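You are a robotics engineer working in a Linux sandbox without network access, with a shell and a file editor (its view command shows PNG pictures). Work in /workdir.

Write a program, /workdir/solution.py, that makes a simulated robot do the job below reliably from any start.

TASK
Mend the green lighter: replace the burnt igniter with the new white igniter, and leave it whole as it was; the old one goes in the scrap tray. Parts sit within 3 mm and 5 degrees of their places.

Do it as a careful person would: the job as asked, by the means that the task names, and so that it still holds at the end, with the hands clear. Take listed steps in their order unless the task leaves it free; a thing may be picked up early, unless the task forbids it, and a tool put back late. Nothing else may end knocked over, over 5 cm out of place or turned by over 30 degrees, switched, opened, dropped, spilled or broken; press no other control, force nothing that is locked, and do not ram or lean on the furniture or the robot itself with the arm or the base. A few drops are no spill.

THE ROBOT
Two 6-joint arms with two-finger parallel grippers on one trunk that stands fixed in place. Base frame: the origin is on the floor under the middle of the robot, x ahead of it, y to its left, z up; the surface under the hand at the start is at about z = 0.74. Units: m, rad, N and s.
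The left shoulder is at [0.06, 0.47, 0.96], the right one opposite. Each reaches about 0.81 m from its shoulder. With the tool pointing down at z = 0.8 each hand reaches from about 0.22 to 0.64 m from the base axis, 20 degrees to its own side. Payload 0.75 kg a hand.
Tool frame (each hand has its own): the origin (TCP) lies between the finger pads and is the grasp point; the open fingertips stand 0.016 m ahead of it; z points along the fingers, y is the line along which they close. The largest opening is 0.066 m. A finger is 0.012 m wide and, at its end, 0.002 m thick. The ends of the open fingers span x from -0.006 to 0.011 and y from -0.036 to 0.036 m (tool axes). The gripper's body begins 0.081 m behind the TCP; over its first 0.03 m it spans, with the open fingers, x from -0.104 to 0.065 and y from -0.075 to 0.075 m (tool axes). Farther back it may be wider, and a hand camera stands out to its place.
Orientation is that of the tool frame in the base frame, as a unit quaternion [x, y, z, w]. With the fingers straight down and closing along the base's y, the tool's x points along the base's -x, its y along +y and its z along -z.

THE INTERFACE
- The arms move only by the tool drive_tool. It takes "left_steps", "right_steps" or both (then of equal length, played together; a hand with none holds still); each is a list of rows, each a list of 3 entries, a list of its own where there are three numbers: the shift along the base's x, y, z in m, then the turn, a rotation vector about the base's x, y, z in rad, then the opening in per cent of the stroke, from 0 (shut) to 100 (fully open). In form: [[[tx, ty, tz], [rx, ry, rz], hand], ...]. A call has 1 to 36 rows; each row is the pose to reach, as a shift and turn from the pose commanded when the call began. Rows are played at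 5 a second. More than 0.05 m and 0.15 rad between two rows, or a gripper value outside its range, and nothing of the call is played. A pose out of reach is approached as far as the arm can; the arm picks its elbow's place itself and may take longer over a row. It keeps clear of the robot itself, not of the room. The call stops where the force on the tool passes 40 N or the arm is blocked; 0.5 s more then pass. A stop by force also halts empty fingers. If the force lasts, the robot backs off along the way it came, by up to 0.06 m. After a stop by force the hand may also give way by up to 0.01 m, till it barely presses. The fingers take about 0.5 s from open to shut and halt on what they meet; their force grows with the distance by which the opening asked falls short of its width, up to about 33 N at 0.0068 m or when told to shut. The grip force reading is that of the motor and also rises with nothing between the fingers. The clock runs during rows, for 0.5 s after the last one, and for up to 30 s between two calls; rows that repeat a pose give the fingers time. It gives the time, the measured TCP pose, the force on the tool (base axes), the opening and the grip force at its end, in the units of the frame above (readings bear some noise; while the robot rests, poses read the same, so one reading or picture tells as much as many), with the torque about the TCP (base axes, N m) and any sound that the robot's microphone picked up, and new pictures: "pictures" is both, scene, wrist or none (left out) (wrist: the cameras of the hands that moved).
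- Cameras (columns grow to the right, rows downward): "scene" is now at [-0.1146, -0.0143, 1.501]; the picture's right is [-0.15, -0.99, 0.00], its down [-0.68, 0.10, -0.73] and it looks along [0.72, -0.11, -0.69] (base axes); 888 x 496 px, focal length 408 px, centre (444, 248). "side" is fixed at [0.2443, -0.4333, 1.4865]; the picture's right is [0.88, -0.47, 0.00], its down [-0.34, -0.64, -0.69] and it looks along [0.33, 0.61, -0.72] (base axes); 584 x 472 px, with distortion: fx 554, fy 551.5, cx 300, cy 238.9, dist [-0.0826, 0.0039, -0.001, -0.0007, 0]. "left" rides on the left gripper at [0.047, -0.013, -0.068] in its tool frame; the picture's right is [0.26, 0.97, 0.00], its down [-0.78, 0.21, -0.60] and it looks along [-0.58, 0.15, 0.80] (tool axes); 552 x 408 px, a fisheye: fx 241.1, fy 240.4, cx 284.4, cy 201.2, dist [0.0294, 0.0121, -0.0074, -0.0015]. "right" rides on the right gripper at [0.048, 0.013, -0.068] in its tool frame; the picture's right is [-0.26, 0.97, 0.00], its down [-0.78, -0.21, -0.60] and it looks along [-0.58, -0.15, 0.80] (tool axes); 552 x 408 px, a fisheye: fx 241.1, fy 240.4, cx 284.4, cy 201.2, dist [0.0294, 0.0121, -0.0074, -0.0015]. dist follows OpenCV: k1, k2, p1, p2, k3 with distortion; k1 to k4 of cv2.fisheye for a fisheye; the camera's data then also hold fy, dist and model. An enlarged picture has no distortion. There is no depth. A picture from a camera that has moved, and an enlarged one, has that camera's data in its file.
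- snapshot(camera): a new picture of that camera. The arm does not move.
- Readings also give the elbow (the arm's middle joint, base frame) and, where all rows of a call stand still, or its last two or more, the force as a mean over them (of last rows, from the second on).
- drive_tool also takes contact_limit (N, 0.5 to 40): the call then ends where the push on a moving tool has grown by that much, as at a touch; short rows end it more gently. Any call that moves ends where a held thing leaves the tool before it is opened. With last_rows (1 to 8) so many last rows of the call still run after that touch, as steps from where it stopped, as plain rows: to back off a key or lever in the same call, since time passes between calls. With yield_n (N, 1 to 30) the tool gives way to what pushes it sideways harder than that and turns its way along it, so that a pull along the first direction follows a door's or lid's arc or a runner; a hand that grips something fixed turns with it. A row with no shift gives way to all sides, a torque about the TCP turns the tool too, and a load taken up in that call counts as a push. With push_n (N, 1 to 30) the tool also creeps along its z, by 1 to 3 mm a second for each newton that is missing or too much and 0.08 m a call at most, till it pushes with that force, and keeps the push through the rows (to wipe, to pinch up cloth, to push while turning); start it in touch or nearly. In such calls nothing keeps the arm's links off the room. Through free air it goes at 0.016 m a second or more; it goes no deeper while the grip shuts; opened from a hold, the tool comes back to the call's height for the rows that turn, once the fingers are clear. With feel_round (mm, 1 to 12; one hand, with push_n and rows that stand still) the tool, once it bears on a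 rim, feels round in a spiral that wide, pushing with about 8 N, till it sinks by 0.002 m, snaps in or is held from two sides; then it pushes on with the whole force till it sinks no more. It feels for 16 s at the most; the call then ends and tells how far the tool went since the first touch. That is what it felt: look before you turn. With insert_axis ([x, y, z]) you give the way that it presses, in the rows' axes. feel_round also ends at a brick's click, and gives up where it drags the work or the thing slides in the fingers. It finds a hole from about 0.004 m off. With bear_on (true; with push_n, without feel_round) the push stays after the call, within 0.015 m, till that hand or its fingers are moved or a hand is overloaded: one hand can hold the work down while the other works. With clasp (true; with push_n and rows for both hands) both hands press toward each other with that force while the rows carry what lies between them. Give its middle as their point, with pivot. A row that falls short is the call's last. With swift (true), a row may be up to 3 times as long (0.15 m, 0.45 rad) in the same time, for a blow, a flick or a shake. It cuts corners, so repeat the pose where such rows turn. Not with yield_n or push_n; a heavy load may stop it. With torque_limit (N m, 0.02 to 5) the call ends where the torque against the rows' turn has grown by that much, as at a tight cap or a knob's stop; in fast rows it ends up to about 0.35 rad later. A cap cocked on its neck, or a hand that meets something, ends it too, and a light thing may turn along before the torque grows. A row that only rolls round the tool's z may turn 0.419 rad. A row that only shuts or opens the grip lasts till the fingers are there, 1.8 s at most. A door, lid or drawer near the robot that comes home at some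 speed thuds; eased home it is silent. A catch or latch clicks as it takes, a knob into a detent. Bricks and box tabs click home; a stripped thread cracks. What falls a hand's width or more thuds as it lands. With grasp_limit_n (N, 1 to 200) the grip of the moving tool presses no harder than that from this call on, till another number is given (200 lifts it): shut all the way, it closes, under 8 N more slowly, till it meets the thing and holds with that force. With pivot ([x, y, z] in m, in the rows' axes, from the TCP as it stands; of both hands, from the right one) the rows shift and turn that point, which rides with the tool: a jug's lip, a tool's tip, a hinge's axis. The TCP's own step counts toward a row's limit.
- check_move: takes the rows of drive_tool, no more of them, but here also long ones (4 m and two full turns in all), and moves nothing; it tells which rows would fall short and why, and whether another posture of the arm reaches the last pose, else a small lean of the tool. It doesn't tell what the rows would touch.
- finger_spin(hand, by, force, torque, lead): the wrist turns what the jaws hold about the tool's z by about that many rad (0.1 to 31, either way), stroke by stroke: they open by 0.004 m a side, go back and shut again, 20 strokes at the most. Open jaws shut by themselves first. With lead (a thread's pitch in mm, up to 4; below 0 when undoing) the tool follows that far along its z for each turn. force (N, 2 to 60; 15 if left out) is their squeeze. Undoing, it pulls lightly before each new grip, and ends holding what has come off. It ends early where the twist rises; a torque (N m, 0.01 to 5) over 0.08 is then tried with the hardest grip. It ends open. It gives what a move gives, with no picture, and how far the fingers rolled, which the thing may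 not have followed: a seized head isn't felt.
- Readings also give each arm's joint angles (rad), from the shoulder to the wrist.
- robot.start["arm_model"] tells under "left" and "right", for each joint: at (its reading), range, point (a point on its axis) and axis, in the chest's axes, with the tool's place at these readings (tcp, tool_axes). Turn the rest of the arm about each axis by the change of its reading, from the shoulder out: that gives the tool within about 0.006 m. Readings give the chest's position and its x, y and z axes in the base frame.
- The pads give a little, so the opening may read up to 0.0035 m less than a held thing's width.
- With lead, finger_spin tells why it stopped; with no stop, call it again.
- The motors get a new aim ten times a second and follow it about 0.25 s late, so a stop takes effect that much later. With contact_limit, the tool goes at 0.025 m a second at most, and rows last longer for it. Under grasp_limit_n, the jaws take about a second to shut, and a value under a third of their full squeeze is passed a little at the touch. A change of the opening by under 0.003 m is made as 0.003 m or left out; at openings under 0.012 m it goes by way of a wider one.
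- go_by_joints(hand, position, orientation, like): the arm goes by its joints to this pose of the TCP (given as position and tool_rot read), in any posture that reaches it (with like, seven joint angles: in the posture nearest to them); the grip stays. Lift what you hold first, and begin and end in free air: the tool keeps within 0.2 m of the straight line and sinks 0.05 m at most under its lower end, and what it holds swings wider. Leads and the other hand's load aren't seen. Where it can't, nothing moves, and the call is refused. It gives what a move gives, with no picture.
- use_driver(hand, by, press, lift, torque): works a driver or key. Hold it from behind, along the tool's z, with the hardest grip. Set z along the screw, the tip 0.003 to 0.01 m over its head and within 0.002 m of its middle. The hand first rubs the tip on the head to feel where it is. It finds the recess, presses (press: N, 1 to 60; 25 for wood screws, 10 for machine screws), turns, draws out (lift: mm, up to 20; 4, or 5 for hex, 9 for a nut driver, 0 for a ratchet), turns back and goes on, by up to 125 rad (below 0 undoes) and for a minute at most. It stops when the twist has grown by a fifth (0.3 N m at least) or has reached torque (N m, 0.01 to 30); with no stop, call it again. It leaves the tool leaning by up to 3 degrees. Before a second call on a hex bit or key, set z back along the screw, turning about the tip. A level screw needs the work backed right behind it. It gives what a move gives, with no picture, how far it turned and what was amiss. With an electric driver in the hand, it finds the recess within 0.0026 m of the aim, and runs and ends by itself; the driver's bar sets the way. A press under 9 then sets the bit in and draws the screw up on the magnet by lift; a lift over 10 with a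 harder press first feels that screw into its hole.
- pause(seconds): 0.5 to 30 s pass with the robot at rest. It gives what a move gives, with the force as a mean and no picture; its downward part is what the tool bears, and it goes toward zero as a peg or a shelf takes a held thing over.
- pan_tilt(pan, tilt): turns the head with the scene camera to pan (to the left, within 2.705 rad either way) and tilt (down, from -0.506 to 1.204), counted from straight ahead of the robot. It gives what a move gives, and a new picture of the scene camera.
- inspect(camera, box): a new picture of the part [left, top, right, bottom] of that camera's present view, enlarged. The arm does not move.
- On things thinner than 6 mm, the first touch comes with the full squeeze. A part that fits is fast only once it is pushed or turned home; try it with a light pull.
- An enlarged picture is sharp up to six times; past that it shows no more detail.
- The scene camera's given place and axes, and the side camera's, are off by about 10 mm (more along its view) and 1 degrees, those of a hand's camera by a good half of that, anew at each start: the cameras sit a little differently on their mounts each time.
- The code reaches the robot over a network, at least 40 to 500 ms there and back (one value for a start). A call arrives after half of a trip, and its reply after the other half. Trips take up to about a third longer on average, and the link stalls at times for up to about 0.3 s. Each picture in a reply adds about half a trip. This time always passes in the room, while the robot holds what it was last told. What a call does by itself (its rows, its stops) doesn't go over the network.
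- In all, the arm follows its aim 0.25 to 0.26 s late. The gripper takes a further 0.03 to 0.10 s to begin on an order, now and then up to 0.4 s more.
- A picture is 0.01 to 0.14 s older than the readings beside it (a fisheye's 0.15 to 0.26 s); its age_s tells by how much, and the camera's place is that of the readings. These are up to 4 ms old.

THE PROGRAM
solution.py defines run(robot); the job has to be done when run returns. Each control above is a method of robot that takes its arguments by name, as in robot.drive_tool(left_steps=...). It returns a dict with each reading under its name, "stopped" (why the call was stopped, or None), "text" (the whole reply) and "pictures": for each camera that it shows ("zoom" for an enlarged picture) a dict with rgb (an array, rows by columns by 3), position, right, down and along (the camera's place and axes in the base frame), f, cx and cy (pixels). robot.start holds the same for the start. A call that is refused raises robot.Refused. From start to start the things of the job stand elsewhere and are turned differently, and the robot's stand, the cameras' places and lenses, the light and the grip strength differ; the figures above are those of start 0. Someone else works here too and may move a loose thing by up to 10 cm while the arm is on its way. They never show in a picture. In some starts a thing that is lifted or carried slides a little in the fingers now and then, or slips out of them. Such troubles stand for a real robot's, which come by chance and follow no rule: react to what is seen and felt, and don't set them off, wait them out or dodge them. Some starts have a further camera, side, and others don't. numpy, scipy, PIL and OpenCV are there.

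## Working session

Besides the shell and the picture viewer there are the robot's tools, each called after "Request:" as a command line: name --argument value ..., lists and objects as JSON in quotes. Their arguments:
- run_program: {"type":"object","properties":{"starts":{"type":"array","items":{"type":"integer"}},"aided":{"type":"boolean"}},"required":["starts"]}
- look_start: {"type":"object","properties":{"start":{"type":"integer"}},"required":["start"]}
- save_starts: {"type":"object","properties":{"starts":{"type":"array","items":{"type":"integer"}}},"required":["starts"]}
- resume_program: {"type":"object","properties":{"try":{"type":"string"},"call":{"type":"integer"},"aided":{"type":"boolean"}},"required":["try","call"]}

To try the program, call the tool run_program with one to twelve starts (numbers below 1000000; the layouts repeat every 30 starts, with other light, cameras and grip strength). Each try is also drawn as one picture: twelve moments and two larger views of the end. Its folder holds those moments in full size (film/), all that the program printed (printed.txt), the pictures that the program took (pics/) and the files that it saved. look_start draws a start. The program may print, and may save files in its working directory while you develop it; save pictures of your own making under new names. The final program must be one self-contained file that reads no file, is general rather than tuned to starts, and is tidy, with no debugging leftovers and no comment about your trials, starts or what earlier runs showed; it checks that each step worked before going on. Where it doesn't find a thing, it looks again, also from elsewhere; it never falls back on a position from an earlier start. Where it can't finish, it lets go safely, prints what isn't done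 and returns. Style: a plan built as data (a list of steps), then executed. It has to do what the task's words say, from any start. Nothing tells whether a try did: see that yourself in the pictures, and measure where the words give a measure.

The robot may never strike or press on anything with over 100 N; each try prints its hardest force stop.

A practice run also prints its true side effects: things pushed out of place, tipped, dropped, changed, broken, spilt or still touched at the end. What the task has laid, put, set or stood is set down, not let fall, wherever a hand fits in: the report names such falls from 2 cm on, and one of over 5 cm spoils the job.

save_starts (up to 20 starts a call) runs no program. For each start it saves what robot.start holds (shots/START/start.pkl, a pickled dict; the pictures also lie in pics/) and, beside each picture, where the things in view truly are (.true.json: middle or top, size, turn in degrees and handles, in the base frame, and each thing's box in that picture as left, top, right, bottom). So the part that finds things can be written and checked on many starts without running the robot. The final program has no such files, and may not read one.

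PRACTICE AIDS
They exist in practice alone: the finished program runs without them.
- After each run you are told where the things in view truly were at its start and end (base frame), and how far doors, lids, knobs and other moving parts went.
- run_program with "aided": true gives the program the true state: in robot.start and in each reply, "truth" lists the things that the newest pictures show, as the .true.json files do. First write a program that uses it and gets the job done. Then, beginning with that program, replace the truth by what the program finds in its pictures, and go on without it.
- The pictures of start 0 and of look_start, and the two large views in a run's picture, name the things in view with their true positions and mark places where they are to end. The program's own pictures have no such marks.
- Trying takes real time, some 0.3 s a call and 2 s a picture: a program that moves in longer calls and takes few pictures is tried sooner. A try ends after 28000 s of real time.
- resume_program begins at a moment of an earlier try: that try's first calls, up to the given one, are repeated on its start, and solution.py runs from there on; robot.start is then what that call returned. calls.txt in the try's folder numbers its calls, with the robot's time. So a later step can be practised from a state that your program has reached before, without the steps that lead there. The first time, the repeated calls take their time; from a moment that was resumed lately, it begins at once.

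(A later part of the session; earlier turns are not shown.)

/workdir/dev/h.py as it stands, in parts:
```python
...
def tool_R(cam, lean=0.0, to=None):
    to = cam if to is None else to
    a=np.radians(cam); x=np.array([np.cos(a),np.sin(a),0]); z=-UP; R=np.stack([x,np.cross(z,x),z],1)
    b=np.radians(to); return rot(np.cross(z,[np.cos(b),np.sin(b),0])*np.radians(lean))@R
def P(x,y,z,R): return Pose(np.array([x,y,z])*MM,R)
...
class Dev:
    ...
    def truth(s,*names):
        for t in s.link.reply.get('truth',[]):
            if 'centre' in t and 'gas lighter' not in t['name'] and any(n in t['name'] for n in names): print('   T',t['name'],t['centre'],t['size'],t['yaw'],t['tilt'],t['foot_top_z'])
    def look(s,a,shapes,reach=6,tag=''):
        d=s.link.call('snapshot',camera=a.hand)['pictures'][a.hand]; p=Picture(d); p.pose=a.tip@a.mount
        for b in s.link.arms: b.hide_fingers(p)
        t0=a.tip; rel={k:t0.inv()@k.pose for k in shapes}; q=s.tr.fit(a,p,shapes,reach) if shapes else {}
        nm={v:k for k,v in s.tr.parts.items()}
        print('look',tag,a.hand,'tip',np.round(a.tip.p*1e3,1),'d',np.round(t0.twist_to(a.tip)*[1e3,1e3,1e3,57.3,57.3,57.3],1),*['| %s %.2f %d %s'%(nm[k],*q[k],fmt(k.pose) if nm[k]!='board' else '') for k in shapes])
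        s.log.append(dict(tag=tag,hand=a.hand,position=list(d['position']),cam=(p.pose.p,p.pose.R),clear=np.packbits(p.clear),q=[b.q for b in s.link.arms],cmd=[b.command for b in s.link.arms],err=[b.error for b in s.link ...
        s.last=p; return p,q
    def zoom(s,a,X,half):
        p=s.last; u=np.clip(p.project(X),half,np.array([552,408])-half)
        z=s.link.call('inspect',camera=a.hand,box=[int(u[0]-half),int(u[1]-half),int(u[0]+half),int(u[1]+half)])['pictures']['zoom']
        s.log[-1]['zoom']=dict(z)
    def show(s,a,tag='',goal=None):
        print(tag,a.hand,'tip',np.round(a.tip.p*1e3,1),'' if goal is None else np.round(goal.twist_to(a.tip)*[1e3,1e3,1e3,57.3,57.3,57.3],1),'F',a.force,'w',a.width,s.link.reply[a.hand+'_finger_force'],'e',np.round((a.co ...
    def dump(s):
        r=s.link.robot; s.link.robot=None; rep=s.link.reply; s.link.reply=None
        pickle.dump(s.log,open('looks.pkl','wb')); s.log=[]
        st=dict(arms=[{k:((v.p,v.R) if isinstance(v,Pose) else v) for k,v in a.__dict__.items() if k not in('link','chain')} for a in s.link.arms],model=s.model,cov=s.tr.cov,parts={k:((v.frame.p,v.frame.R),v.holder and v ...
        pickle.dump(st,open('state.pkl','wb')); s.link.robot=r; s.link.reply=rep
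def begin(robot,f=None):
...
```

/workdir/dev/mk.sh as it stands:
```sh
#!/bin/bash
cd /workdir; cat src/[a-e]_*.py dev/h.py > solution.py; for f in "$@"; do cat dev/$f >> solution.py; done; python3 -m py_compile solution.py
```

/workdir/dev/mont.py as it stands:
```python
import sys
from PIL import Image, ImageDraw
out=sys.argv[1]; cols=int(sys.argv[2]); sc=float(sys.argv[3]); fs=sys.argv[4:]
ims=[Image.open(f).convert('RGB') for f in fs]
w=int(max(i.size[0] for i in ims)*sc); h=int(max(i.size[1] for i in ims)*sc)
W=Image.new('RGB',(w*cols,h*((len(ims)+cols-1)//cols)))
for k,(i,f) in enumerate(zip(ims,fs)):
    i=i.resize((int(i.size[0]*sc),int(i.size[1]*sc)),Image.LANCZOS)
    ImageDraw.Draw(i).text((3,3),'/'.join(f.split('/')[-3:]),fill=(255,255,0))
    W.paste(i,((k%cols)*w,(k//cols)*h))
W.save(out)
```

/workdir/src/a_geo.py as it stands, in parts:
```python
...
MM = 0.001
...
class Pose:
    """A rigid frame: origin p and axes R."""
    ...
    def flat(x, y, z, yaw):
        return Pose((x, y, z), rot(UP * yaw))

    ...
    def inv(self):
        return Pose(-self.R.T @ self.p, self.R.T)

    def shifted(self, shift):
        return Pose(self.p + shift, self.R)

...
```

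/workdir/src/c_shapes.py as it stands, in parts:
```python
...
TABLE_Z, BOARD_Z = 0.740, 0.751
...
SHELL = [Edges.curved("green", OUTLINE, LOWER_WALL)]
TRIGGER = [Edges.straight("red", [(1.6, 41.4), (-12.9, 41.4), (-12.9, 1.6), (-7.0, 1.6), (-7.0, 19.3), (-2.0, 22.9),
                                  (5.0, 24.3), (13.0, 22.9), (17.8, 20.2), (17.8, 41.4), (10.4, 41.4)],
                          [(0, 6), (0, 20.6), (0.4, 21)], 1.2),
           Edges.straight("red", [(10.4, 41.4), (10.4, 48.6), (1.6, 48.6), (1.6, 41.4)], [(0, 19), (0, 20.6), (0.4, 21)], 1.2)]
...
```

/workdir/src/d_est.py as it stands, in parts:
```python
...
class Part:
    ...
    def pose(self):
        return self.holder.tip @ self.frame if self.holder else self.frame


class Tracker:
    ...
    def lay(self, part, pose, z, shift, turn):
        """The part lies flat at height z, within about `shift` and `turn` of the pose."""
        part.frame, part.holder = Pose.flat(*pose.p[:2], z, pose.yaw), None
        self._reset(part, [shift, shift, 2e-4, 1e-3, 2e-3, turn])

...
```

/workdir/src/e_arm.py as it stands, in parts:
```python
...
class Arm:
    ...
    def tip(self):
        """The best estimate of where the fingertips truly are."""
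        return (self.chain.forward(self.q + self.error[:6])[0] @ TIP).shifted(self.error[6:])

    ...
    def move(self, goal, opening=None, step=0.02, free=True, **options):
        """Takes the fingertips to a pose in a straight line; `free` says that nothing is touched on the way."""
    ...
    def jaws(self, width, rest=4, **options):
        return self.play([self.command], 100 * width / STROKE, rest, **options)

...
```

```bash
cd /workdir && for f in f1 f2 f5 f6 f7; do echo "## $f"; cat dev/$f.py; done; ls runs/027_start0 runs/027_start0/pics; cat runs/027_start0/printed.txt; cat shots/0/pics/000_scene.true.json | head -60
```

```text
## f1
def run(robot):
    d=begin(robot); L,R,tr=d.L,d.R,d.tr
    RL=tool_R(-86,22); RR=tool_R(90,24)
    tr.lay(d.board,Pose.flat(0.555,0.12,0,0),BOARD_Z,0.002,0.003); tr.lay(d.lighter,Pose.flat(0.572,0.146,0,0),BOARD_Z,0.005,0.02)
    R.move(P(330,-250,960,tool_R(120,15,90))); d.cal(R)
    L.move(P(500,250,930,RL)); L.move(P(572,195,850,RL)); d.cal(L)
    S={d.board:BOARD,d.lighter:CLOSED}
    d.look(L,S,24)
    g=lambda z:d.lighter.pose@P(-0.6,52,z,RL)
    L.reach(g(45)); d.look(L,S,8); L.reach(g(7)); d.show(L,'at',g(7)); d.look(L,S)
    L.jaws(0); d.show(L,'grip'); tr.hold(d.lighter,L,0.001,0.02); d.look(L,S)
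    L.move(L.tip.shifted([0,0,0.04])); d.look(L,S); d.truth('green lighter')
    W=Pose.flat(0.36,-0.04,TABLE_Z,0)
    at=lambda z:W.shifted([0,0,z*MM])@d.lighter.frame.inv()
    L.move(at(45)); d.look(L,S); L.reach(at(10)); d.look(L,S); L.move(at(-2),free=False); d.show(L,'down'); d.look(L,S); d.truth('green lighter')
    tr.lay(d.lighter,d.lighter.pose,TABLE_Z,0.002,0.01); d.look(L,S)
    S={d.board:BOARD,d.lighter:CLOSED+BARREL}
    c=lambda y,z:d.lighter.pose@P(BARREL_X,y,z,RR)
    R.move(c(-40,110)); d.look(R,S,24); d.look(R,S,6)
    R.move(c(-32,60)); d.look(R,S,8)
    R.reach(c(-32,35)); d.look(R,S,8); d.truth('green lighter','collar')
    R.reach(c(-32,7),opening=60); d.look(R,S); d.show(R,'at',c(-32,7)); R.jaws(0); d.show(R,'grip')
    for i in range(5):
        R.move(R.tip.shifted([0,-0.012,0]),free=False); d.show(R,'pull'); d.show(L)
    d.look(R,{d.lighter:CLOSED}); d.truth('green lighter','collar')
    R.jaws(0.04); R.move(R.tip.shifted([0,-0.01,0.05])); L.jaws(0.066); L.move(L.tip.shifted([0,0.02,0.05]))
    tr.lay(d.lighter,d.lighter.pose,TABLE_Z,0.002,0.01); d.look(L,S,8); d.look(R,S,8); d.truth('green lighter','collar')
    d.dump()
## f2
def run(robot):
    d=begin(robot,'015_start0'); L,R,tr=d.L,d.R,d.tr
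    R.move(R.tip.shifted([0,-0.1,0.1]))
    RL=tool_R(-86,24); g=P(300,40,742,RL)
    L.move(L.tip.shifted([-0.06,0.02,0])); L.jaws(0.01); L.reach(g.shifted([0,0,0.01])); L.move(g.shifted([0,0,-0.001]),free=False); d.show(L)
    c0=L.command.copy()
    for k in range(1,9):
        L.play([c0+np.array([0,.01,0,0,0,0])*k],rest=2); d.show(L,str(k))
        if d.link.reply['stopped']: break
        if k%3==0: d.link.call('pause',seconds=2.0); d.show(L,' pause')
## f5
def descend(a,g,zs):
    for z in zs: a.move(g(z))
def run(robot):
    d=begin(robot,'015_start0'); L,R,tr=d.L,d.R,d.tr
    RL=tool_R(-90,24); RR=tool_R(90,24); S={d.lighter:CLOSED}; SH=np.array([0,1.,0,0,0,0])
    gl=lambda z:d.lighter.pose@P(1.8,22,z,RL); c=lambda y:(lambda z:d.lighter.pose@P(BARREL_X-1,y,z,RR))
    descend(R,c(-60),(40,22,12,8)); R.jaws(0); R.move(c(-90)(9),free=False); R.move(c(-125)(9),free=False); R.jaws(0.04); R.move(c(-125)(45)); 
    R.move(c(-46)(55),opening=45); R.move(c(-46)(40)); tr.lay(d.lighter,d.lighter.pose,TABLE_Z,0.003,0.02); d.look(R,S,8); d.truth('collar','lighter')
    c=lambda y:(lambda z:d.lighter.pose@P(BARREL_X,y,z,RR))
    descend(R,c(-44),(22,12,8,6)); R.jaws(0); d.show(R,'grip'); R.play([R.command+0.05*SH]); d.show(R,'press')
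    L.move(gl(50)); L.move(gl(40)); tr.lay(d.lighter,d.lighter.pose,TABLE_Z,0.003,0.02); d.look(L,S); d.truth('lighter')
    descend(L,gl,(28,21,18.5,17)); L.jaws(0); d.show(L,'grip')
    c0=L.command; z0=L.tip.p[2]
    for k in range(1,10):
        L.play([c0-SH*(0.04+0.009*k)]); d.show(L,'pull %d'%k); print('       R',np.round(R.tip.p*1e3,1),R.force)
        if L.tip.p[2]>z0+0.02 or d.link.reply['stopped']: break
    d.look(L,{}); d.look(R,{}); d.truth('green','burnt','trigger')
    d.dump()
## f6
def descend(a,g,zs):
    for z in zs: a.move(g(z))
def run(robot):
    d=begin(robot,'023_start0'); L,R,tr=d.L,d.R,d.tr
    RL=tool_R(-90,24); RR=tool_R(90,24)
    d.cover.frame=L.tip@P(1.8,22,17,RL).inv(); tr.hold(d.cover,L,0.002,0.04); d.look(L,{d.cover:COVER},8)
    L.move(L.tip.shifted([0,0.02,0.03])); d.look(L,{d.cover:COVER})
    R.move(R.tip.shifted([0,0,0.003])); R.jaws(0.04); R.move(R.tip.shifted([0,-0.02,0.06]),opening=100)
    W=Pose.flat(0.36,0.19,TABLE_Z-SEAM*MM,0); at=lambda z:W.shifted([0,0,z*MM])@d.cover.frame.inv()
    descend(L,at,(60,20,8,2,-1)); d.look(L,{d.cover:COVER}); d.truth('green case'); L.jaws(0.066); L.move(L.tip.shifted([0,0,0.05])); tr.lay(d.cover,d.cover.pose,TABLE_Z-SEAM*MM,0.002,0.02); d.look(L,{d.cover:COVER,d.board:BOARD},8)
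    tr.lay(d.lighter,d.lighter.pose,TABLE_Z,0.005,0.03); S={d.lighter:SHELL,d.board:BOARD}
    g=lambda x,y,z,Rm:d.lighter.pose@P(x,y,z,Rm)
    R.move(R.tip.shifted([0,-0.08,0.05]))
    L.move(g(0,70,70,RL)); d.look(L,S,16); d.truth('green l','burnt','trigger','tank')
    for x,y,z,Rm in ((0,70,40,RL),(0,40,40,RL),(0,100,40,RL),(0,130,40,RL),(35,70,40,RL),(-35,70,40,RL),(0,30,40,tool_R(-90,5))):
        L.move(g(x,y,z,Rm)); d.look(L,S,8)
        d.zoom(L,d.lighter.pose(np.array([8,60,10])*MM),70)
    L.move(g(0,200,120,RL))
    for x,y,z,Rm in ((0,40,70,RR),(5,60,40,RR),(5,90,40,RR)):
        R.move(g(x,y,z,Rm)); d.look(R,S,8)
        d.zoom(R,d.lighter.pose(np.array([8,60,10])*MM),70)
    d.dump()
## f7
def descend(a,g,zs):
    for z in zs: a.move(g(z))
def run(robot):
    d=begin(robot,'026_start0'); L,R,tr=d.L,d.R,d.tr
    RL=tool_R(-90,24); RR=tool_R(90,24); S={d.lighter:SHELL+TRIGGER}
    g=lambda z:d.lighter.pose@P(2.45,31,z,RR)
    R.move(g(45),opening=62); R.move(g(35)); d.look(R,S); descend(R,g,(24,19,16.5)); d.show(R,'at',g(16.5)); d.look(R,S); R.jaws(0); d.show(R,'grip')
    d.trigger.frame=d.lighter.pose; tr.hold(d.trigger,R,0.001,0.02)
    for z in (20,26,40): R.move(g(z),free=False); d.show(R,'up',g(z))
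    tr.lay(d.lighter,d.lighter.pose,TABLE_Z,0.002,0.02); d.look(R,{d.lighter:SHELL,d.trigger:TRIGGER}); d.truth('green l','trigger','burnt'); d.zoom(R,d.lighter.pose([0,0.035,0.01]),75)
    d.dump()
runs/027_start0:
calls.txt
film
film.png
looks.pkl
pics
printed.txt
replies.txt
solution.py
state.pkl

runs/027_start0/pics:
166_zoom.json
166_zoom.png
170_right.json
170_right.png
174_right.json
174_right.png
180_right.json
180_right.png
181_zoom.json
181_zoom.png
look  right tip [365.6 -16.  775.8] d [ 0.9 -0.5  0.5  0.1  0.1 -0.1] | lighter 0.95 237 [359.9 -45.4 740.1] [ 0.  -0.  -2.3]
at right tip [363.3 -13.7 756.5] [-0.2  0.8 -0.   0.  -0.2  0. ] F [1.8 1.1 2.8] w 0.0407 0.1 e [ -6.  25.  -8.  70. -11. -69.]  []
look  right tip [363.1 -13.8 756.7] d [-0.2 -0.2  0.2  0.   0.2 -0. ] | lighter 0.92 214 [359.9 -45.3 740.1] [ 0.  -0.  -2.3]
grip right tip [362.7 -13.6 756.4]  F [-0.9 -0.6  6.5] w 0.0298 33.2 e [ -7.  24.  -9.  66.  -9. -69.]  []
up right tip [365.1 -13.4 760.6] [ 1.6  1.   0.5  0.2 -0.3 -0.3] F [-0.8 -0.8 -6.3] w 0.0298 32.2 e [-12. -22. -18.  70.  -4. -71.]  []
up right tip [364.6 -13.  766.9] [ 1.   1.4  0.8  0.4 -0.2 -0.1] F [ 4.1  7.3 -5.8] w 0.0298 32.8 e [-12. -22.  -6.  62.  -6. -62.]  []
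up right tip [364.5 -13.  780.2] [ 1.   1.5  0.2  0.3 -0.1 -0.4] F [ 5.5  5.8 -5.9] w 0.0298 33.4 e [ -7. -23.  -5.  66.  -3. -71.]  []
look  right tip [364.3 -13.  779.9] d [-0.3 -0.  -0.3 -0.   0.  -0. ] | lighter 0.88 102 [360.9 -45.4 740. ] [ 0.   0.  -2.2] | trigger 0.83 79 [360.5 -44.2 763.8] [-0.2 -0.7 -2.8]
   T red trigger [0.364, -0.019, 0.777] [0.047, 0.031, 0.015] -92.0 0 [0.769, 0.784]
   T burnt igniter [0.37, 0.019, 0.755] [0.041, 0.012, 0.012] -92.0 0 [0.749, 0.761]
   T green lighter [0.361, -0.045, 0.749] [0.294, 0.054, 0.018] -92.0 0 [0.74, 0.758]
{"time_s": 0.0, "things": [{"name": "white igniter", "centre": [0.485, 0.285, 0.757], "size": [0.041, 0.012, 0.012], "yaw": -90.0, "tilt": 0, "foot_top_z": [0.751, 0.763], "box": [262, 319, 282, 328]}, {"name": "red trigger", "centre": [0.574, 0.172, 0.764], "size": [0.047, 0.031, 0.015], "yaw": -90.0, "tilt": 0, "foot_top_z": [0.757, 0.772]}, {"name": "green case cover", "centre": [0.572, 0.202, 0.771], "size": [0.182, 0.054, 0.013], "yaw": -90.0, "tilt": 0, "foot_top_z": [0.764, 0.777], "box": [272, 276, 343, 300]}, {"name": "nose collar", "centre": [0.565, 0.116, 0.764], "size": [0.024, 0.024, 0.026], "yaw": 88.0, "tilt": 90, "foot_top_z": [0.752, 0.776], "box": [342, 282, 355, 293]}, {"name": "scrap tray", "top": [0.485, -0.135, 0.755], "size": [0.094, 0.084], "yaw": -90.0}, {"name": "scrap tray", "centre": [0.485, -0.135, 0.762], "size": [0.1, 0.09, 0.022], "yaw": -90.0, "tilt": 0, "foot_top_z": [0.751, 0.773], "box": [432, 284, 479, 321]}, {"name": "green lighter", "centre": [0.572, 0.146, 0.76], "size": [0.294, 0.054, 0.018], "yaw": -90.0, "tilt": 0, "foot_top_z": [0.751, 0.769], "box": [274, 280, 395, 303]}, {"name": "gas lighter board", "centre": [0.555, 0.12, 0.745], "size": [0.64, 0.26, 0.011], "yaw":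 -90.0, "tilt": 0, "foot_top_z": [0.74, 0.751], "box": [194, 249, 487, 358]}]}
```

View /workdir/start0/pics/000_scene.png

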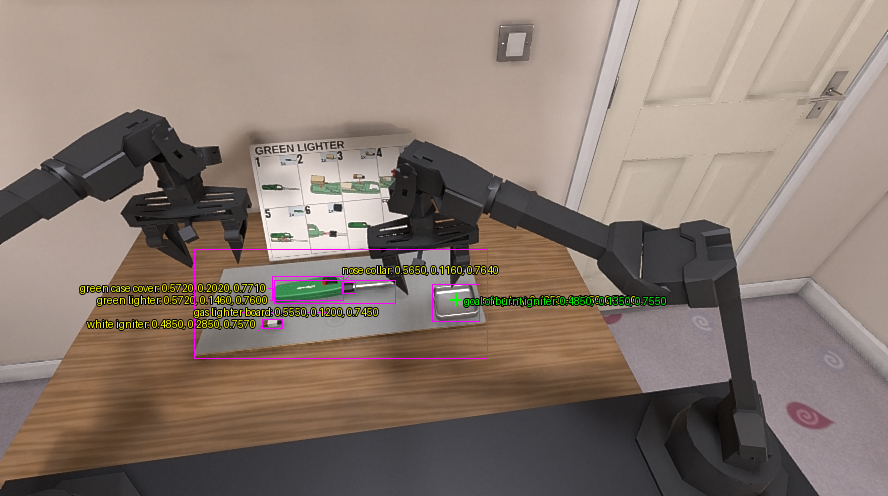

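```bash
cd /workdir && python3 dev/mont.py /tmp/m.png 2 1.4 runs/027_start0/pics/174_right.png runs/027_start0/pics/180_right.png runs/027_start0/pics/181_zoom.png runs/027_start0/pics/166_zoom.png; cat runs/027_start0/replies.txt | tail -30; ls runs/002_start0/pics runs/003_start0/pics runs/005_start0/pics
```

```text
142.7 drive_tool {'right_steps': (5, [[0.003, -0.0599, 0.0273], [0.0209, -0.0334, -0.0181], 62.0])} stop=None []
      right p [0.3617, -0.0164, 0.8042] F [6.6, 10.7, -4.4] M [-0.14, 0.16, 0.11] w 0.0407 0.1
143.8 drive_tool {'right_steps': (2, [[-0.004, -0.0067, -0.0364], [-0.0364, 0.0228, 0.0039], 62.0])} stop=None []
      right p [0.3627, -0.0184, 0.792] F [0.0, 1.9, 4.1] M [-0.14, 0.18, 0.08] w 0.0407 0.0
0.0 snapshot {'camera': 'right'} stop=None ['taken']
145.0 drive_tool {'right_steps': (2, [[-0.0014, 0.0059, -0.0083], [0.0042, -0.0029, 0.0082], 62.0])} stop=None []
      right p [0.361, -0.0183, 0.7796] F [-6.2, -7.0, 3.8] M [-0.16, 0.13, 0.12] w 0.0407 0.0
146.0 drive_tool {'right_steps': (2, [[-0.0, 0.0007, -0.0047], [0.002, -0.0013, -0.002], 62.0])} stop=None []
      right p [0.3611, -0.0177, 0.7748] F [-5.7, -7.6, 4.2] M [-0.17, 0.12, 0.15] w 0.0407 0.0
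147.0 drive_tool {'right_steps': (2, [[-0.0029, -0.0032, -0.0058], [-0.0083, 0.0048, -0.0009], 62.0])} stop=None []
      right p [0.3606, -0.0163, 0.7727] F [1.8, 1.1, 2.8] M [-0.12, 0.21, 0.07] w 0.0407 0.1
0.0 snapshot {'camera': 'right'} stop=None ['taken']
149.0 drive_tool {'right_steps': (5, [[0.0, 0.0, 0.0], [0.0, 0.0, 0.0], 0.0])} stop=None []
      right p [0.3602, -0.0161, 0.7724] F [-0.9, -0.6, 6.5] M [-0.19, 0.06, 0.1] w 0.0298 33.2
150.0 drive_tool {'right_steps': (2, [[0.0108, 0.0077, 0.0327], [0.0443, -0.0355, -0.0067], 0.0])} stop=None []
      right p [0.3624, -0.0158, 0.7766] F [-0.8, -0.8, -6.3] M [0.15, -0.13, -0.11] w 0.0298 32.2
151.1 drive_tool {'right_steps': (2, [[-0.003, -0.0033, 0.0022], [-0.0084, 0.0081, 0.0007], 0.0])} stop=None []
      right p [0.3619, -0.0154, 0.7829] F [4.1, 7.3, -5.8] M [0.1, -0.2, -0.02] w 0.0298 32.8
152.1 drive_tool {'right_steps': (2, [[-0.0039, 0.0016, 0.0137], [0.0008, 0.0027, 0.0081], 0.0])} stop=None []
      right p [0.3617, -0.0151, 0.7963] F [5.5, 5.8, -5.9] M [0.2, -0.17, -0.11] w 0.0298 33.4
0.0 snapshot {'camera': 'right'} stop=None ['taken']
0.0 inspect {'camera': 'right', 'box': [198, 69, 348, 219]} stop=None ['3.22 times; it has an f, cx and cy of its own']
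runs/002_start0/pics:
000_left.json
000_left.png
000_right.json
000_right.png
000_scene.json
000_scene.png
000_side.json
000_side.png
001_scene.json
001_scene.png
002_zoom.json
002_zoom.png
003_zoom.json
003_zoom.png
004_zoom.json
004_zoom.png
005_zoom.json
005_zoom.png
006_zoom.json
006_zoom.png
007_zoom.json
007_zoom.png
008_zoom.json
008_zoom.png
009_zoom.json
009_zoom.png
010_zoom.json
010_zoom.png
011_zoom.json
011_zoom.png
012_zoom.json
012_zoom.png

runs/003_start0/pics:
000_left.json
000_left.png
000_right.json
000_right.png
000_scene.json
000_scene.png
000_side.json
000_side.png
004_left.json
004_left.png
004_scene.json
004_scene.png
005_left.json
005_left.png
005_scene.json
005_scene.png
006_zoom.json
006_zoom.png
107_left.json
107_left.png
109_left.json
109_left.png

runs/005_start0/pics:
000_left.json
000_left.png
000_right.json
000_right.png
000_scene.json
000_scene.png
000_side.json
000_side.png
009_left.json
009_left.png
010_zoom.json
010_zoom.png
011_left.json
011_left.png
012_zoom.json
012_zoom.png
013_left.json
013_left.png
015_zoom.json
015_zoom.png
016_left.json
016_left.png
017_zoom.json
017_zoom.png
024_left.json
024_left.png
030_left.json
030_left.png
036_left.json
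036_left.png
042_left.json
042_left.png
047_left.json
047_left.png
053_left.json
053_left.png
059_left.json
059_left.png
065_left.json
065_left.png
```

View /tmp/m.png

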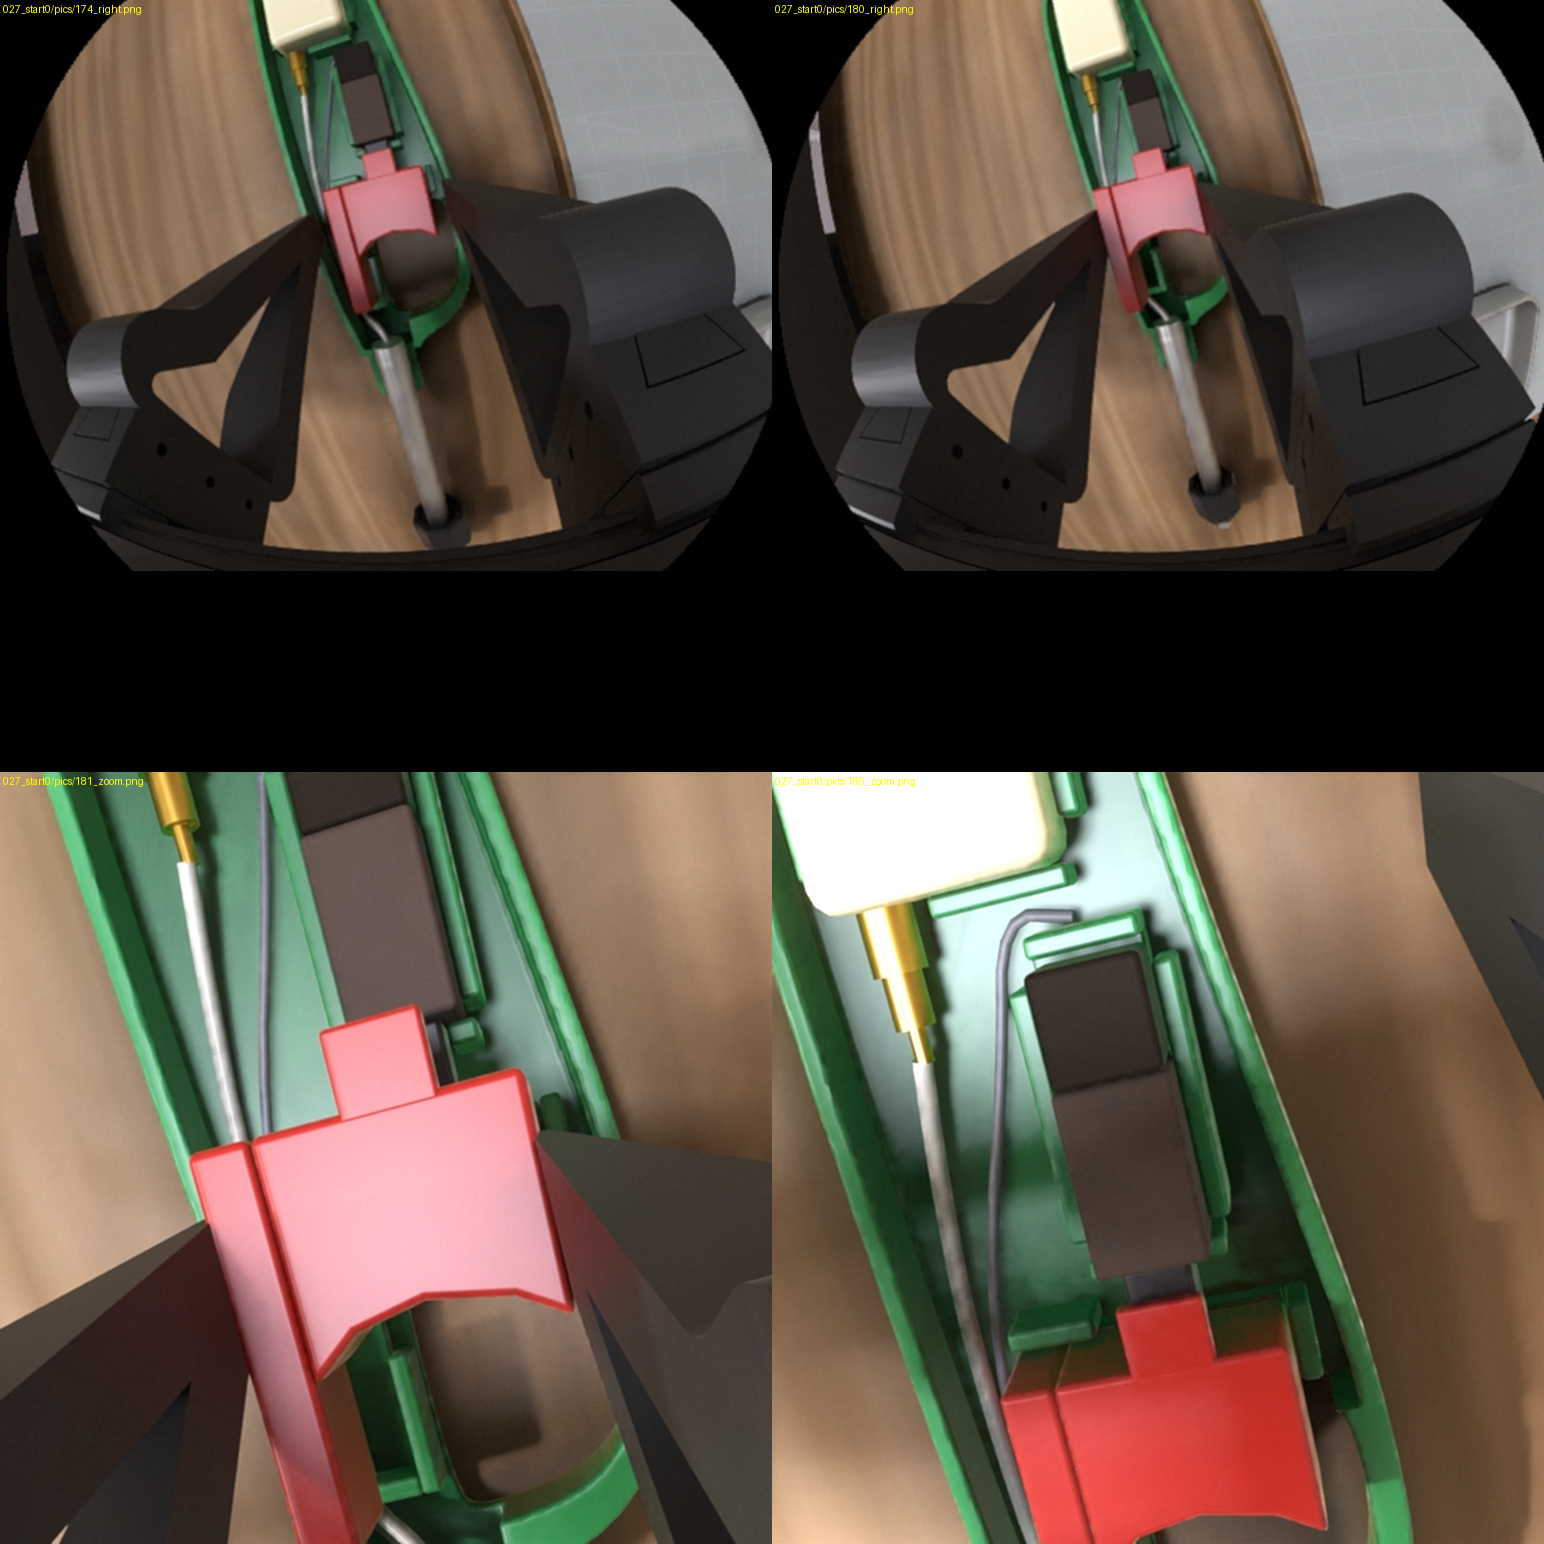

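```bash
cd /workdir && python3 dev/mont.py /tmp/m.png 4 0.5 runs/002_start0/pics/0*_zoom.png runs/003_start0/pics/006_zoom.png
```

```text
(no output)
```

View /tmp/m.png

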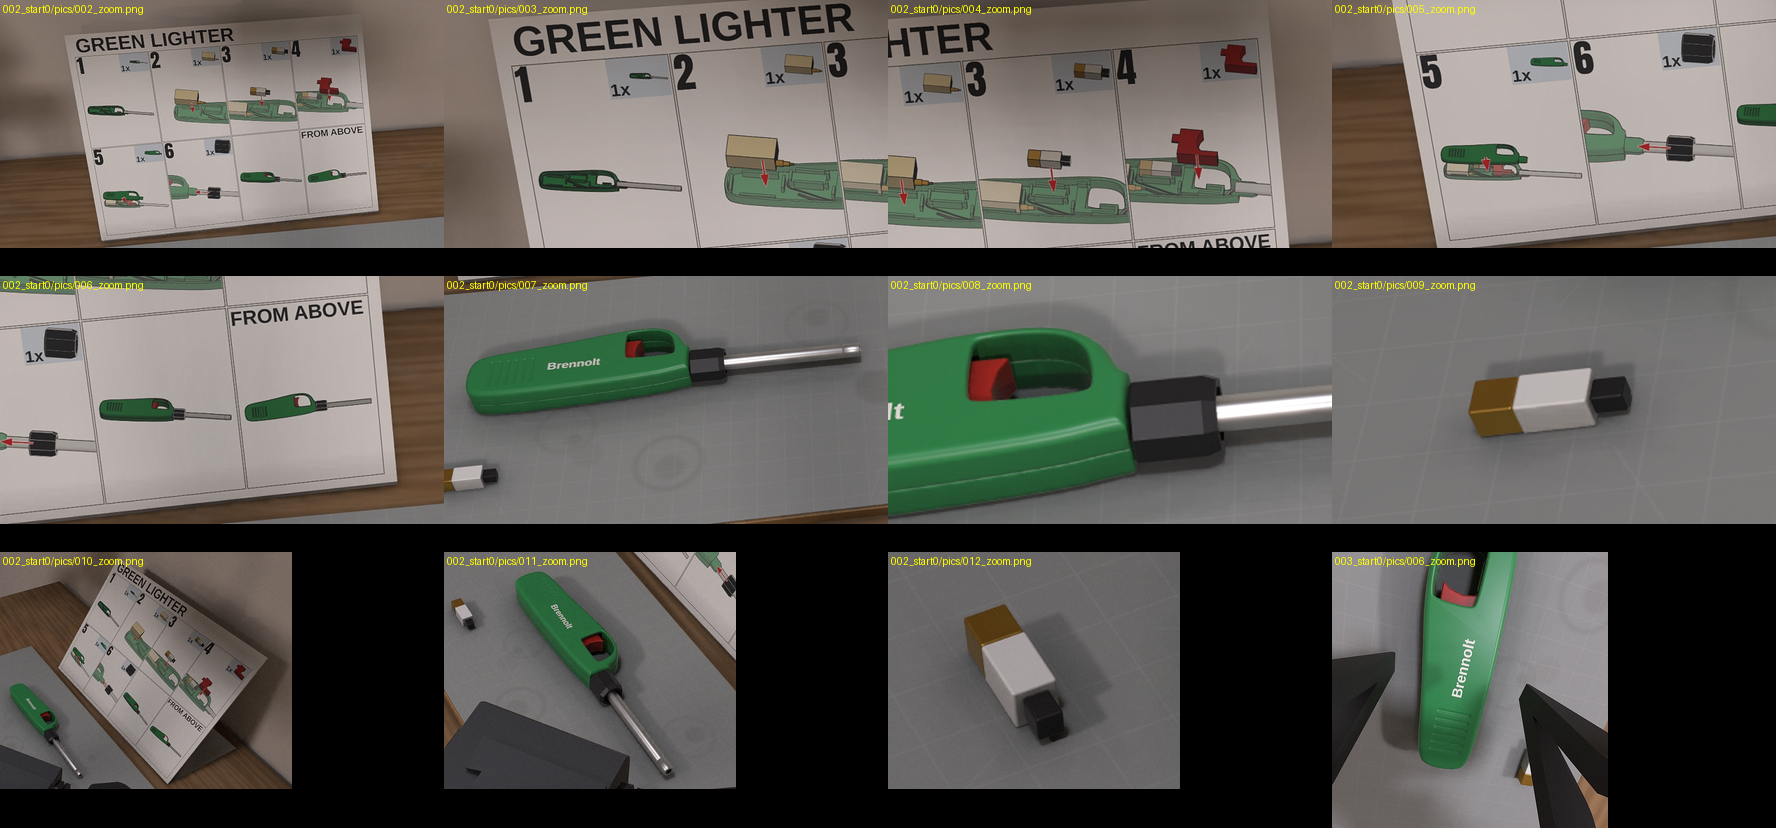

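```bash
cd /workdir && cat > dev/f8.py <<'E'
def descend(a,g,zs):
    for z in zs: a.move(g(z))
def run(robot):
    d=begin(robot,'027_start0'); L,R,tr=d.L,d.R,d.tr
    RL=tool_R(-90,24); RR=tool_R(90,24); S={d.lighter:SHELL}
    W=Pose.flat(0.295,-0.09,TABLE_Z-6*MM,0); at=lambda z:W.shifted([0,0,z*MM])@d.trigger.frame.inv()
    descend(R,at,(35,15,6,2,0)); d.show(R,'park'); R.jaws(0.042); R.move(R.tip.shifted([0,0,0.035])); tr.lay(d.trigger,d.trigger.pose,TABLE_Z-6*MM,0.002,0.02)
    d.look(R,{d.trigger:TRIGGER,d.lighter:SHELL}); d.truth('trigger')
    g=lambda z:d.lighter.pose@P(6.2,62,z,RR)
    R.move(d.lighter.pose@P(0,20,45,RR),opening=33); d.look(R,S);d.zoom(R,d.lighter.pose([0,0.025,0.01]),75)
    R.move(g(40)); R.move(g(32)); d.look(R,S); descend(R,g,(22,18,15.5)); d.show(R,'at',g(15.5)); d.look(R,S); R.jaws(0); d.show(R,'grip')
    for z in (19,25,40): R.move(g(z),free=False); d.show(R,'up',g(z))
    d.look(R,{}); d.truth('green l','burnt'); d.zoom(R,d.lighter.pose([0,0.06,0.01]),75)
    d.dump()
E
dev/mk.sh f8.py
```

```text
(no output)
```

Request:
resume_program --try "027_start0" --call 152 --aided true

```text
start 0: the program ran to its end; ended at 175 s after 24 calls; force stops 0; side effects: gl shell was pushed out of place; gl old igniter is still touched; picture: runs/028_start0/film.png
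truly, at the start (base frame, m): white igniter middle [0.485, 0.285, 0.757], turned -90.0 degrees; red trigger middle [0.574, 0.172, 0.764], turned -90.0 degrees; green case cover middle [0.572, 0.202, 0.771], turned -90.0 degrees; nose collar middle [0.565, 0.116, 0.764], turned 88.0 degrees; scrap tray top [0.485, -0.135, 0.755], turned -90.0 degrees; scrap tray middle [0.485, -0.135, 0.762], turned -90.0 degrees; green lighter middle [0.572, 0.146, 0.76], turned -90.0 degrees; gas lighter board middle [0.555, 0.12, 0.745], turned -90.0 degrees
truly, at the end (base frame, m): gas tank middle [0.358, 0.062, 0.752], turned -92.0 degrees; white igniter middle [0.485, 0.285, 0.757], turned -90.0 degrees; red trigger middle [0.298, -0.067, 0.747], turned -90.0 degrees; green case cover middle [0.362, 0.244, 0.746], turned -90.0 degrees; nose collar middle [0.35, -0.165, 0.752], turned 2.0 degrees; burnt igniter middle [0.369, 0.018, 0.779], turned -92.0 degrees; scrap tray top [0.485, -0.135, 0.755], turned -90.0 degrees; green lighter middle [0.361, -0.046, 0.749], turned -92.0 degrees; scrap tray middle [0.485, -0.135, 0.762], turned -90.0 degrees; gas lighter board middle [0.555, 0.12, 0.745], turned -90.0 degrees; gas lighter leaflet middle [0.807, 0.122, 0.873], turned -88.0 degrees
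park right tip [297.5 -59.6 750.3]  F [-3.8 -6.7  4.7] w 0.0298 32.7 e [  -7.   32.  -20.  112.   -6. -117.]  []
look  right tip [298.7 -56.2 789.1] d [-0.3 -1.3  0.5 -0.1 -0.2  0.1] | trigger 0.36 45 [294.8 -85.8 734. ] [ 0.  -0.  -0.2] | lighter 1.00 91 [361.2 -45.3 740. ] [ 0.   0.  -2.2]
   T red trigger [0.298, -0.067, 0.747] [0.047, 0.031, 0.015] -90.0 0 [0.74, 0.755]
look  right tip [359.  -24.9 779.9] d [ 0.7  0.4 -0.1  0.1 -0.1 -0.1] | lighter 0.97 103 [361.2 -45.3 740. ] [ 0.   0.  -2.1]
look  right tip [368.5  17.1 772.1] d [ 0.2  0.7  0.1  0.1 -0.  -0.1] | lighter 0.99 121 [361.2 -45.3 740. ] [ 0.   0.  -2.1]
at right tip [370.3  17.5 756.6] [ 0.5  1.   1.   0.3 -0.4  0.2] F [-6.1 -8.1  3.3] w 0.0218 0.1 e [ -5.  24. -23.  57.  -4. -55.]  []
look  right tip [370.3  17.2 756.2] d [ 0.  -0.3 -0.4 -0.   0.  -0. ] | lighter 0.99 103 [361.2 -45.3 740. ] [ 0.   0.  -2.1]
grip right tip [370.6  17.6 756.1]  F [-1.  -3.3  4.4] w 0.0107 33.2 e [ -7.  24. -22.  62.  -2. -61.]  []
up right tip [370.7  15.3 759.6] [ 0.9 -1.1  0.6 -0.2  0.3 -0. ] F [-1.8 -0.5 -6.1] w 0.0107 32.9 e [ -8. -23. -19.  54. -11. -56.]  []
up right tip [370.3  16.  765.5] [ 0.5 -0.5  0.5  0.1 -0.   0.2] F [ 9.3  9.7 -5.2] w 0.0107 33.4 e [ -3. -21. -12.  51.  -2. -49.]  []
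up right tip [369.5  16.9 780.2] [-0.3  0.4  0.2  0.   0.1  0. ] F [ 0.3 -0.4 -6. ] w 0.0107 33.0 e [ -5. -24. -20.  52.  -5. -55.]  []
look  right tip [369.5  16.9 780.2] d [0. 0. 0. 0. 0. 0.]
   T burnt igniter [0.369, 0.018, 0.779] [0.041, 0.012, 0.012] -92.0 1 [0.773, 0.785]
   T green lighter [0.361, -0.046, 0.749] [0.294, 0.054, 0.018] -92.0 0 [0.74, 0.758]
```

```bash
cd /workdir && ls runs/028_start0/pics; python3 dev/mont.py /tmp/m.png 2 1.3 runs/028_start0/pics/*_zoom.png $(ls runs/028_start0/pics/*_right.png | sed -n '2p;$p')
```

```text
182_zoom.json
182_zoom.png
191_right.json
191_right.png
193_right.json
193_right.png
194_zoom.json
194_zoom.png
198_right.json
198_right.png
202_right.json
202_right.png
207_right.json
207_right.png
208_zoom.json
208_zoom.png
```

View /tmp/m.png

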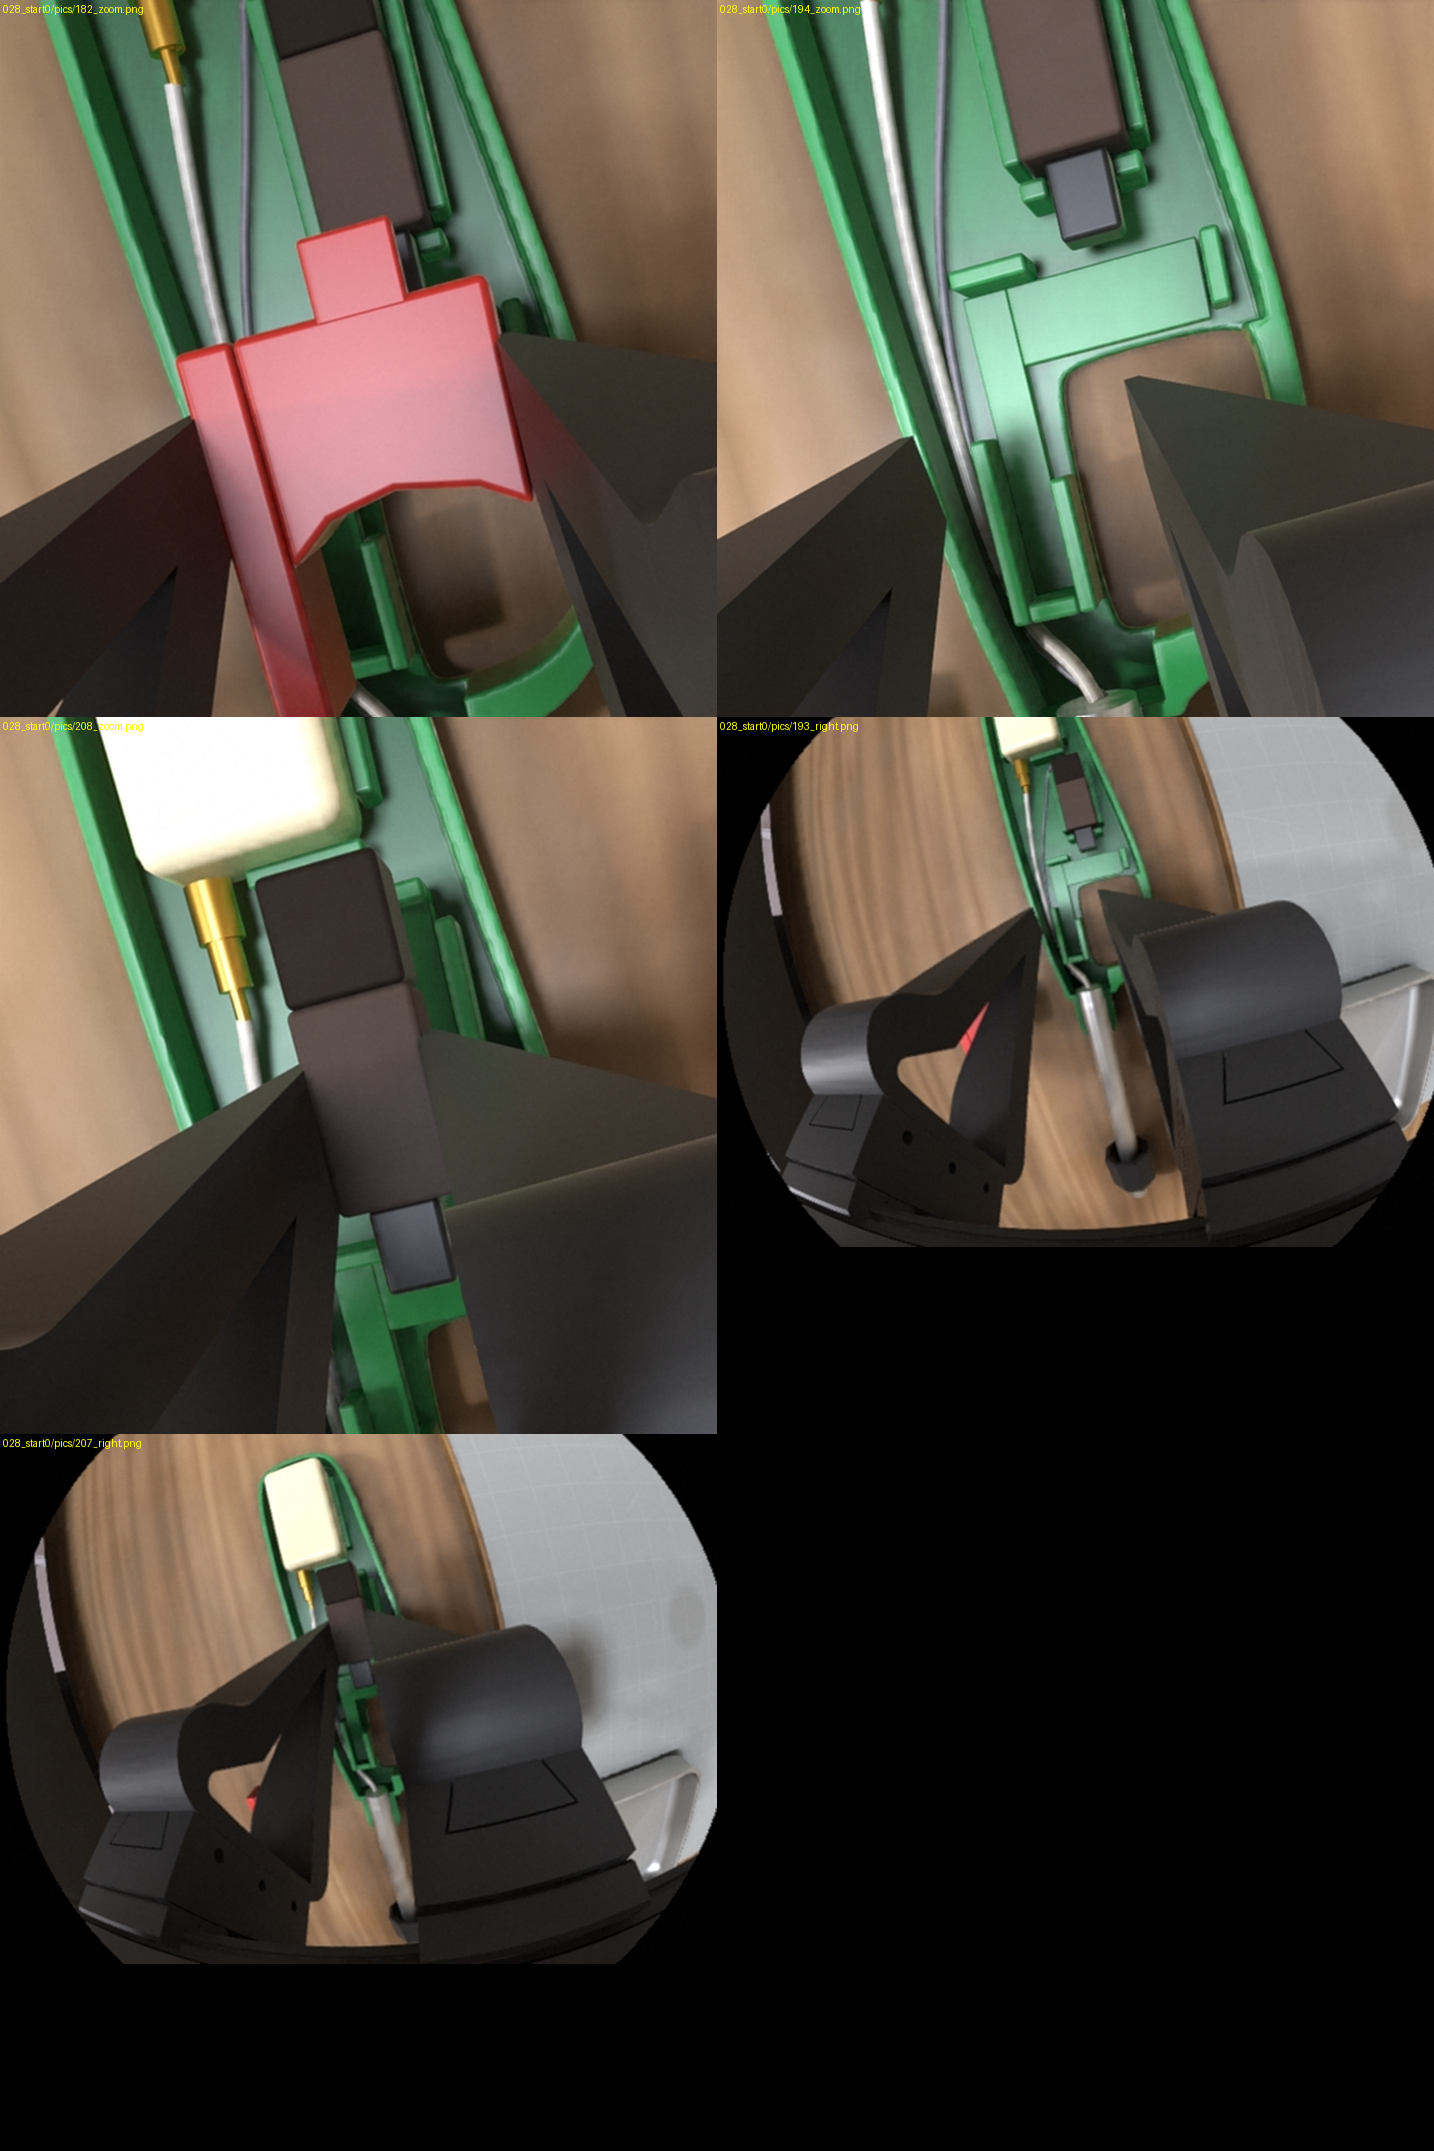

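```bash
cd /workdir && tail -2 runs/028_start0/calls.txt | cut -c1-150; cat > dev/f9.py <<'E'
def descend(a,g,zs):
    for z in zs: a.move(g(z))
def run(robot):
    d=begin(robot,'028_start0'); L,R,tr=d.L,d.R,d.tr
    RL=tool_R(-90,24); RR=tool_R(90,24); S={d.lighter:SHELL}
    for dx,dy in ((0,0),(1,0),(-1,0),(-2,0),(0,1.5),(0,-1.5)):
        g=lambda z:d.lighter.pose@P(6.4+dx,62.7+dy,z,RR)
        R.move(g(34)); R.move(g(28)); tr.lay(d.lighter,d.lighter.pose,TABLE_Z,0.002,0.02); d.look(R,S); descend(R,g,(23,21,20))
        out=[]
        for z in (18.5,17,15.5,14):
            R.move(g(z),free=False); out.append(np.round(d.lighter.pose.inv()(R.tip.p)*1e3,1))
        print('TEST',dx,dy,*out,R.force,d.link.heard); d.truth('burnt')
        R.move(g(34),free=False)
    d.dump()
E
dev/mk.sh f9.py
```

```text
175 174.6 s snapshot
176 174.8 s inspect
```

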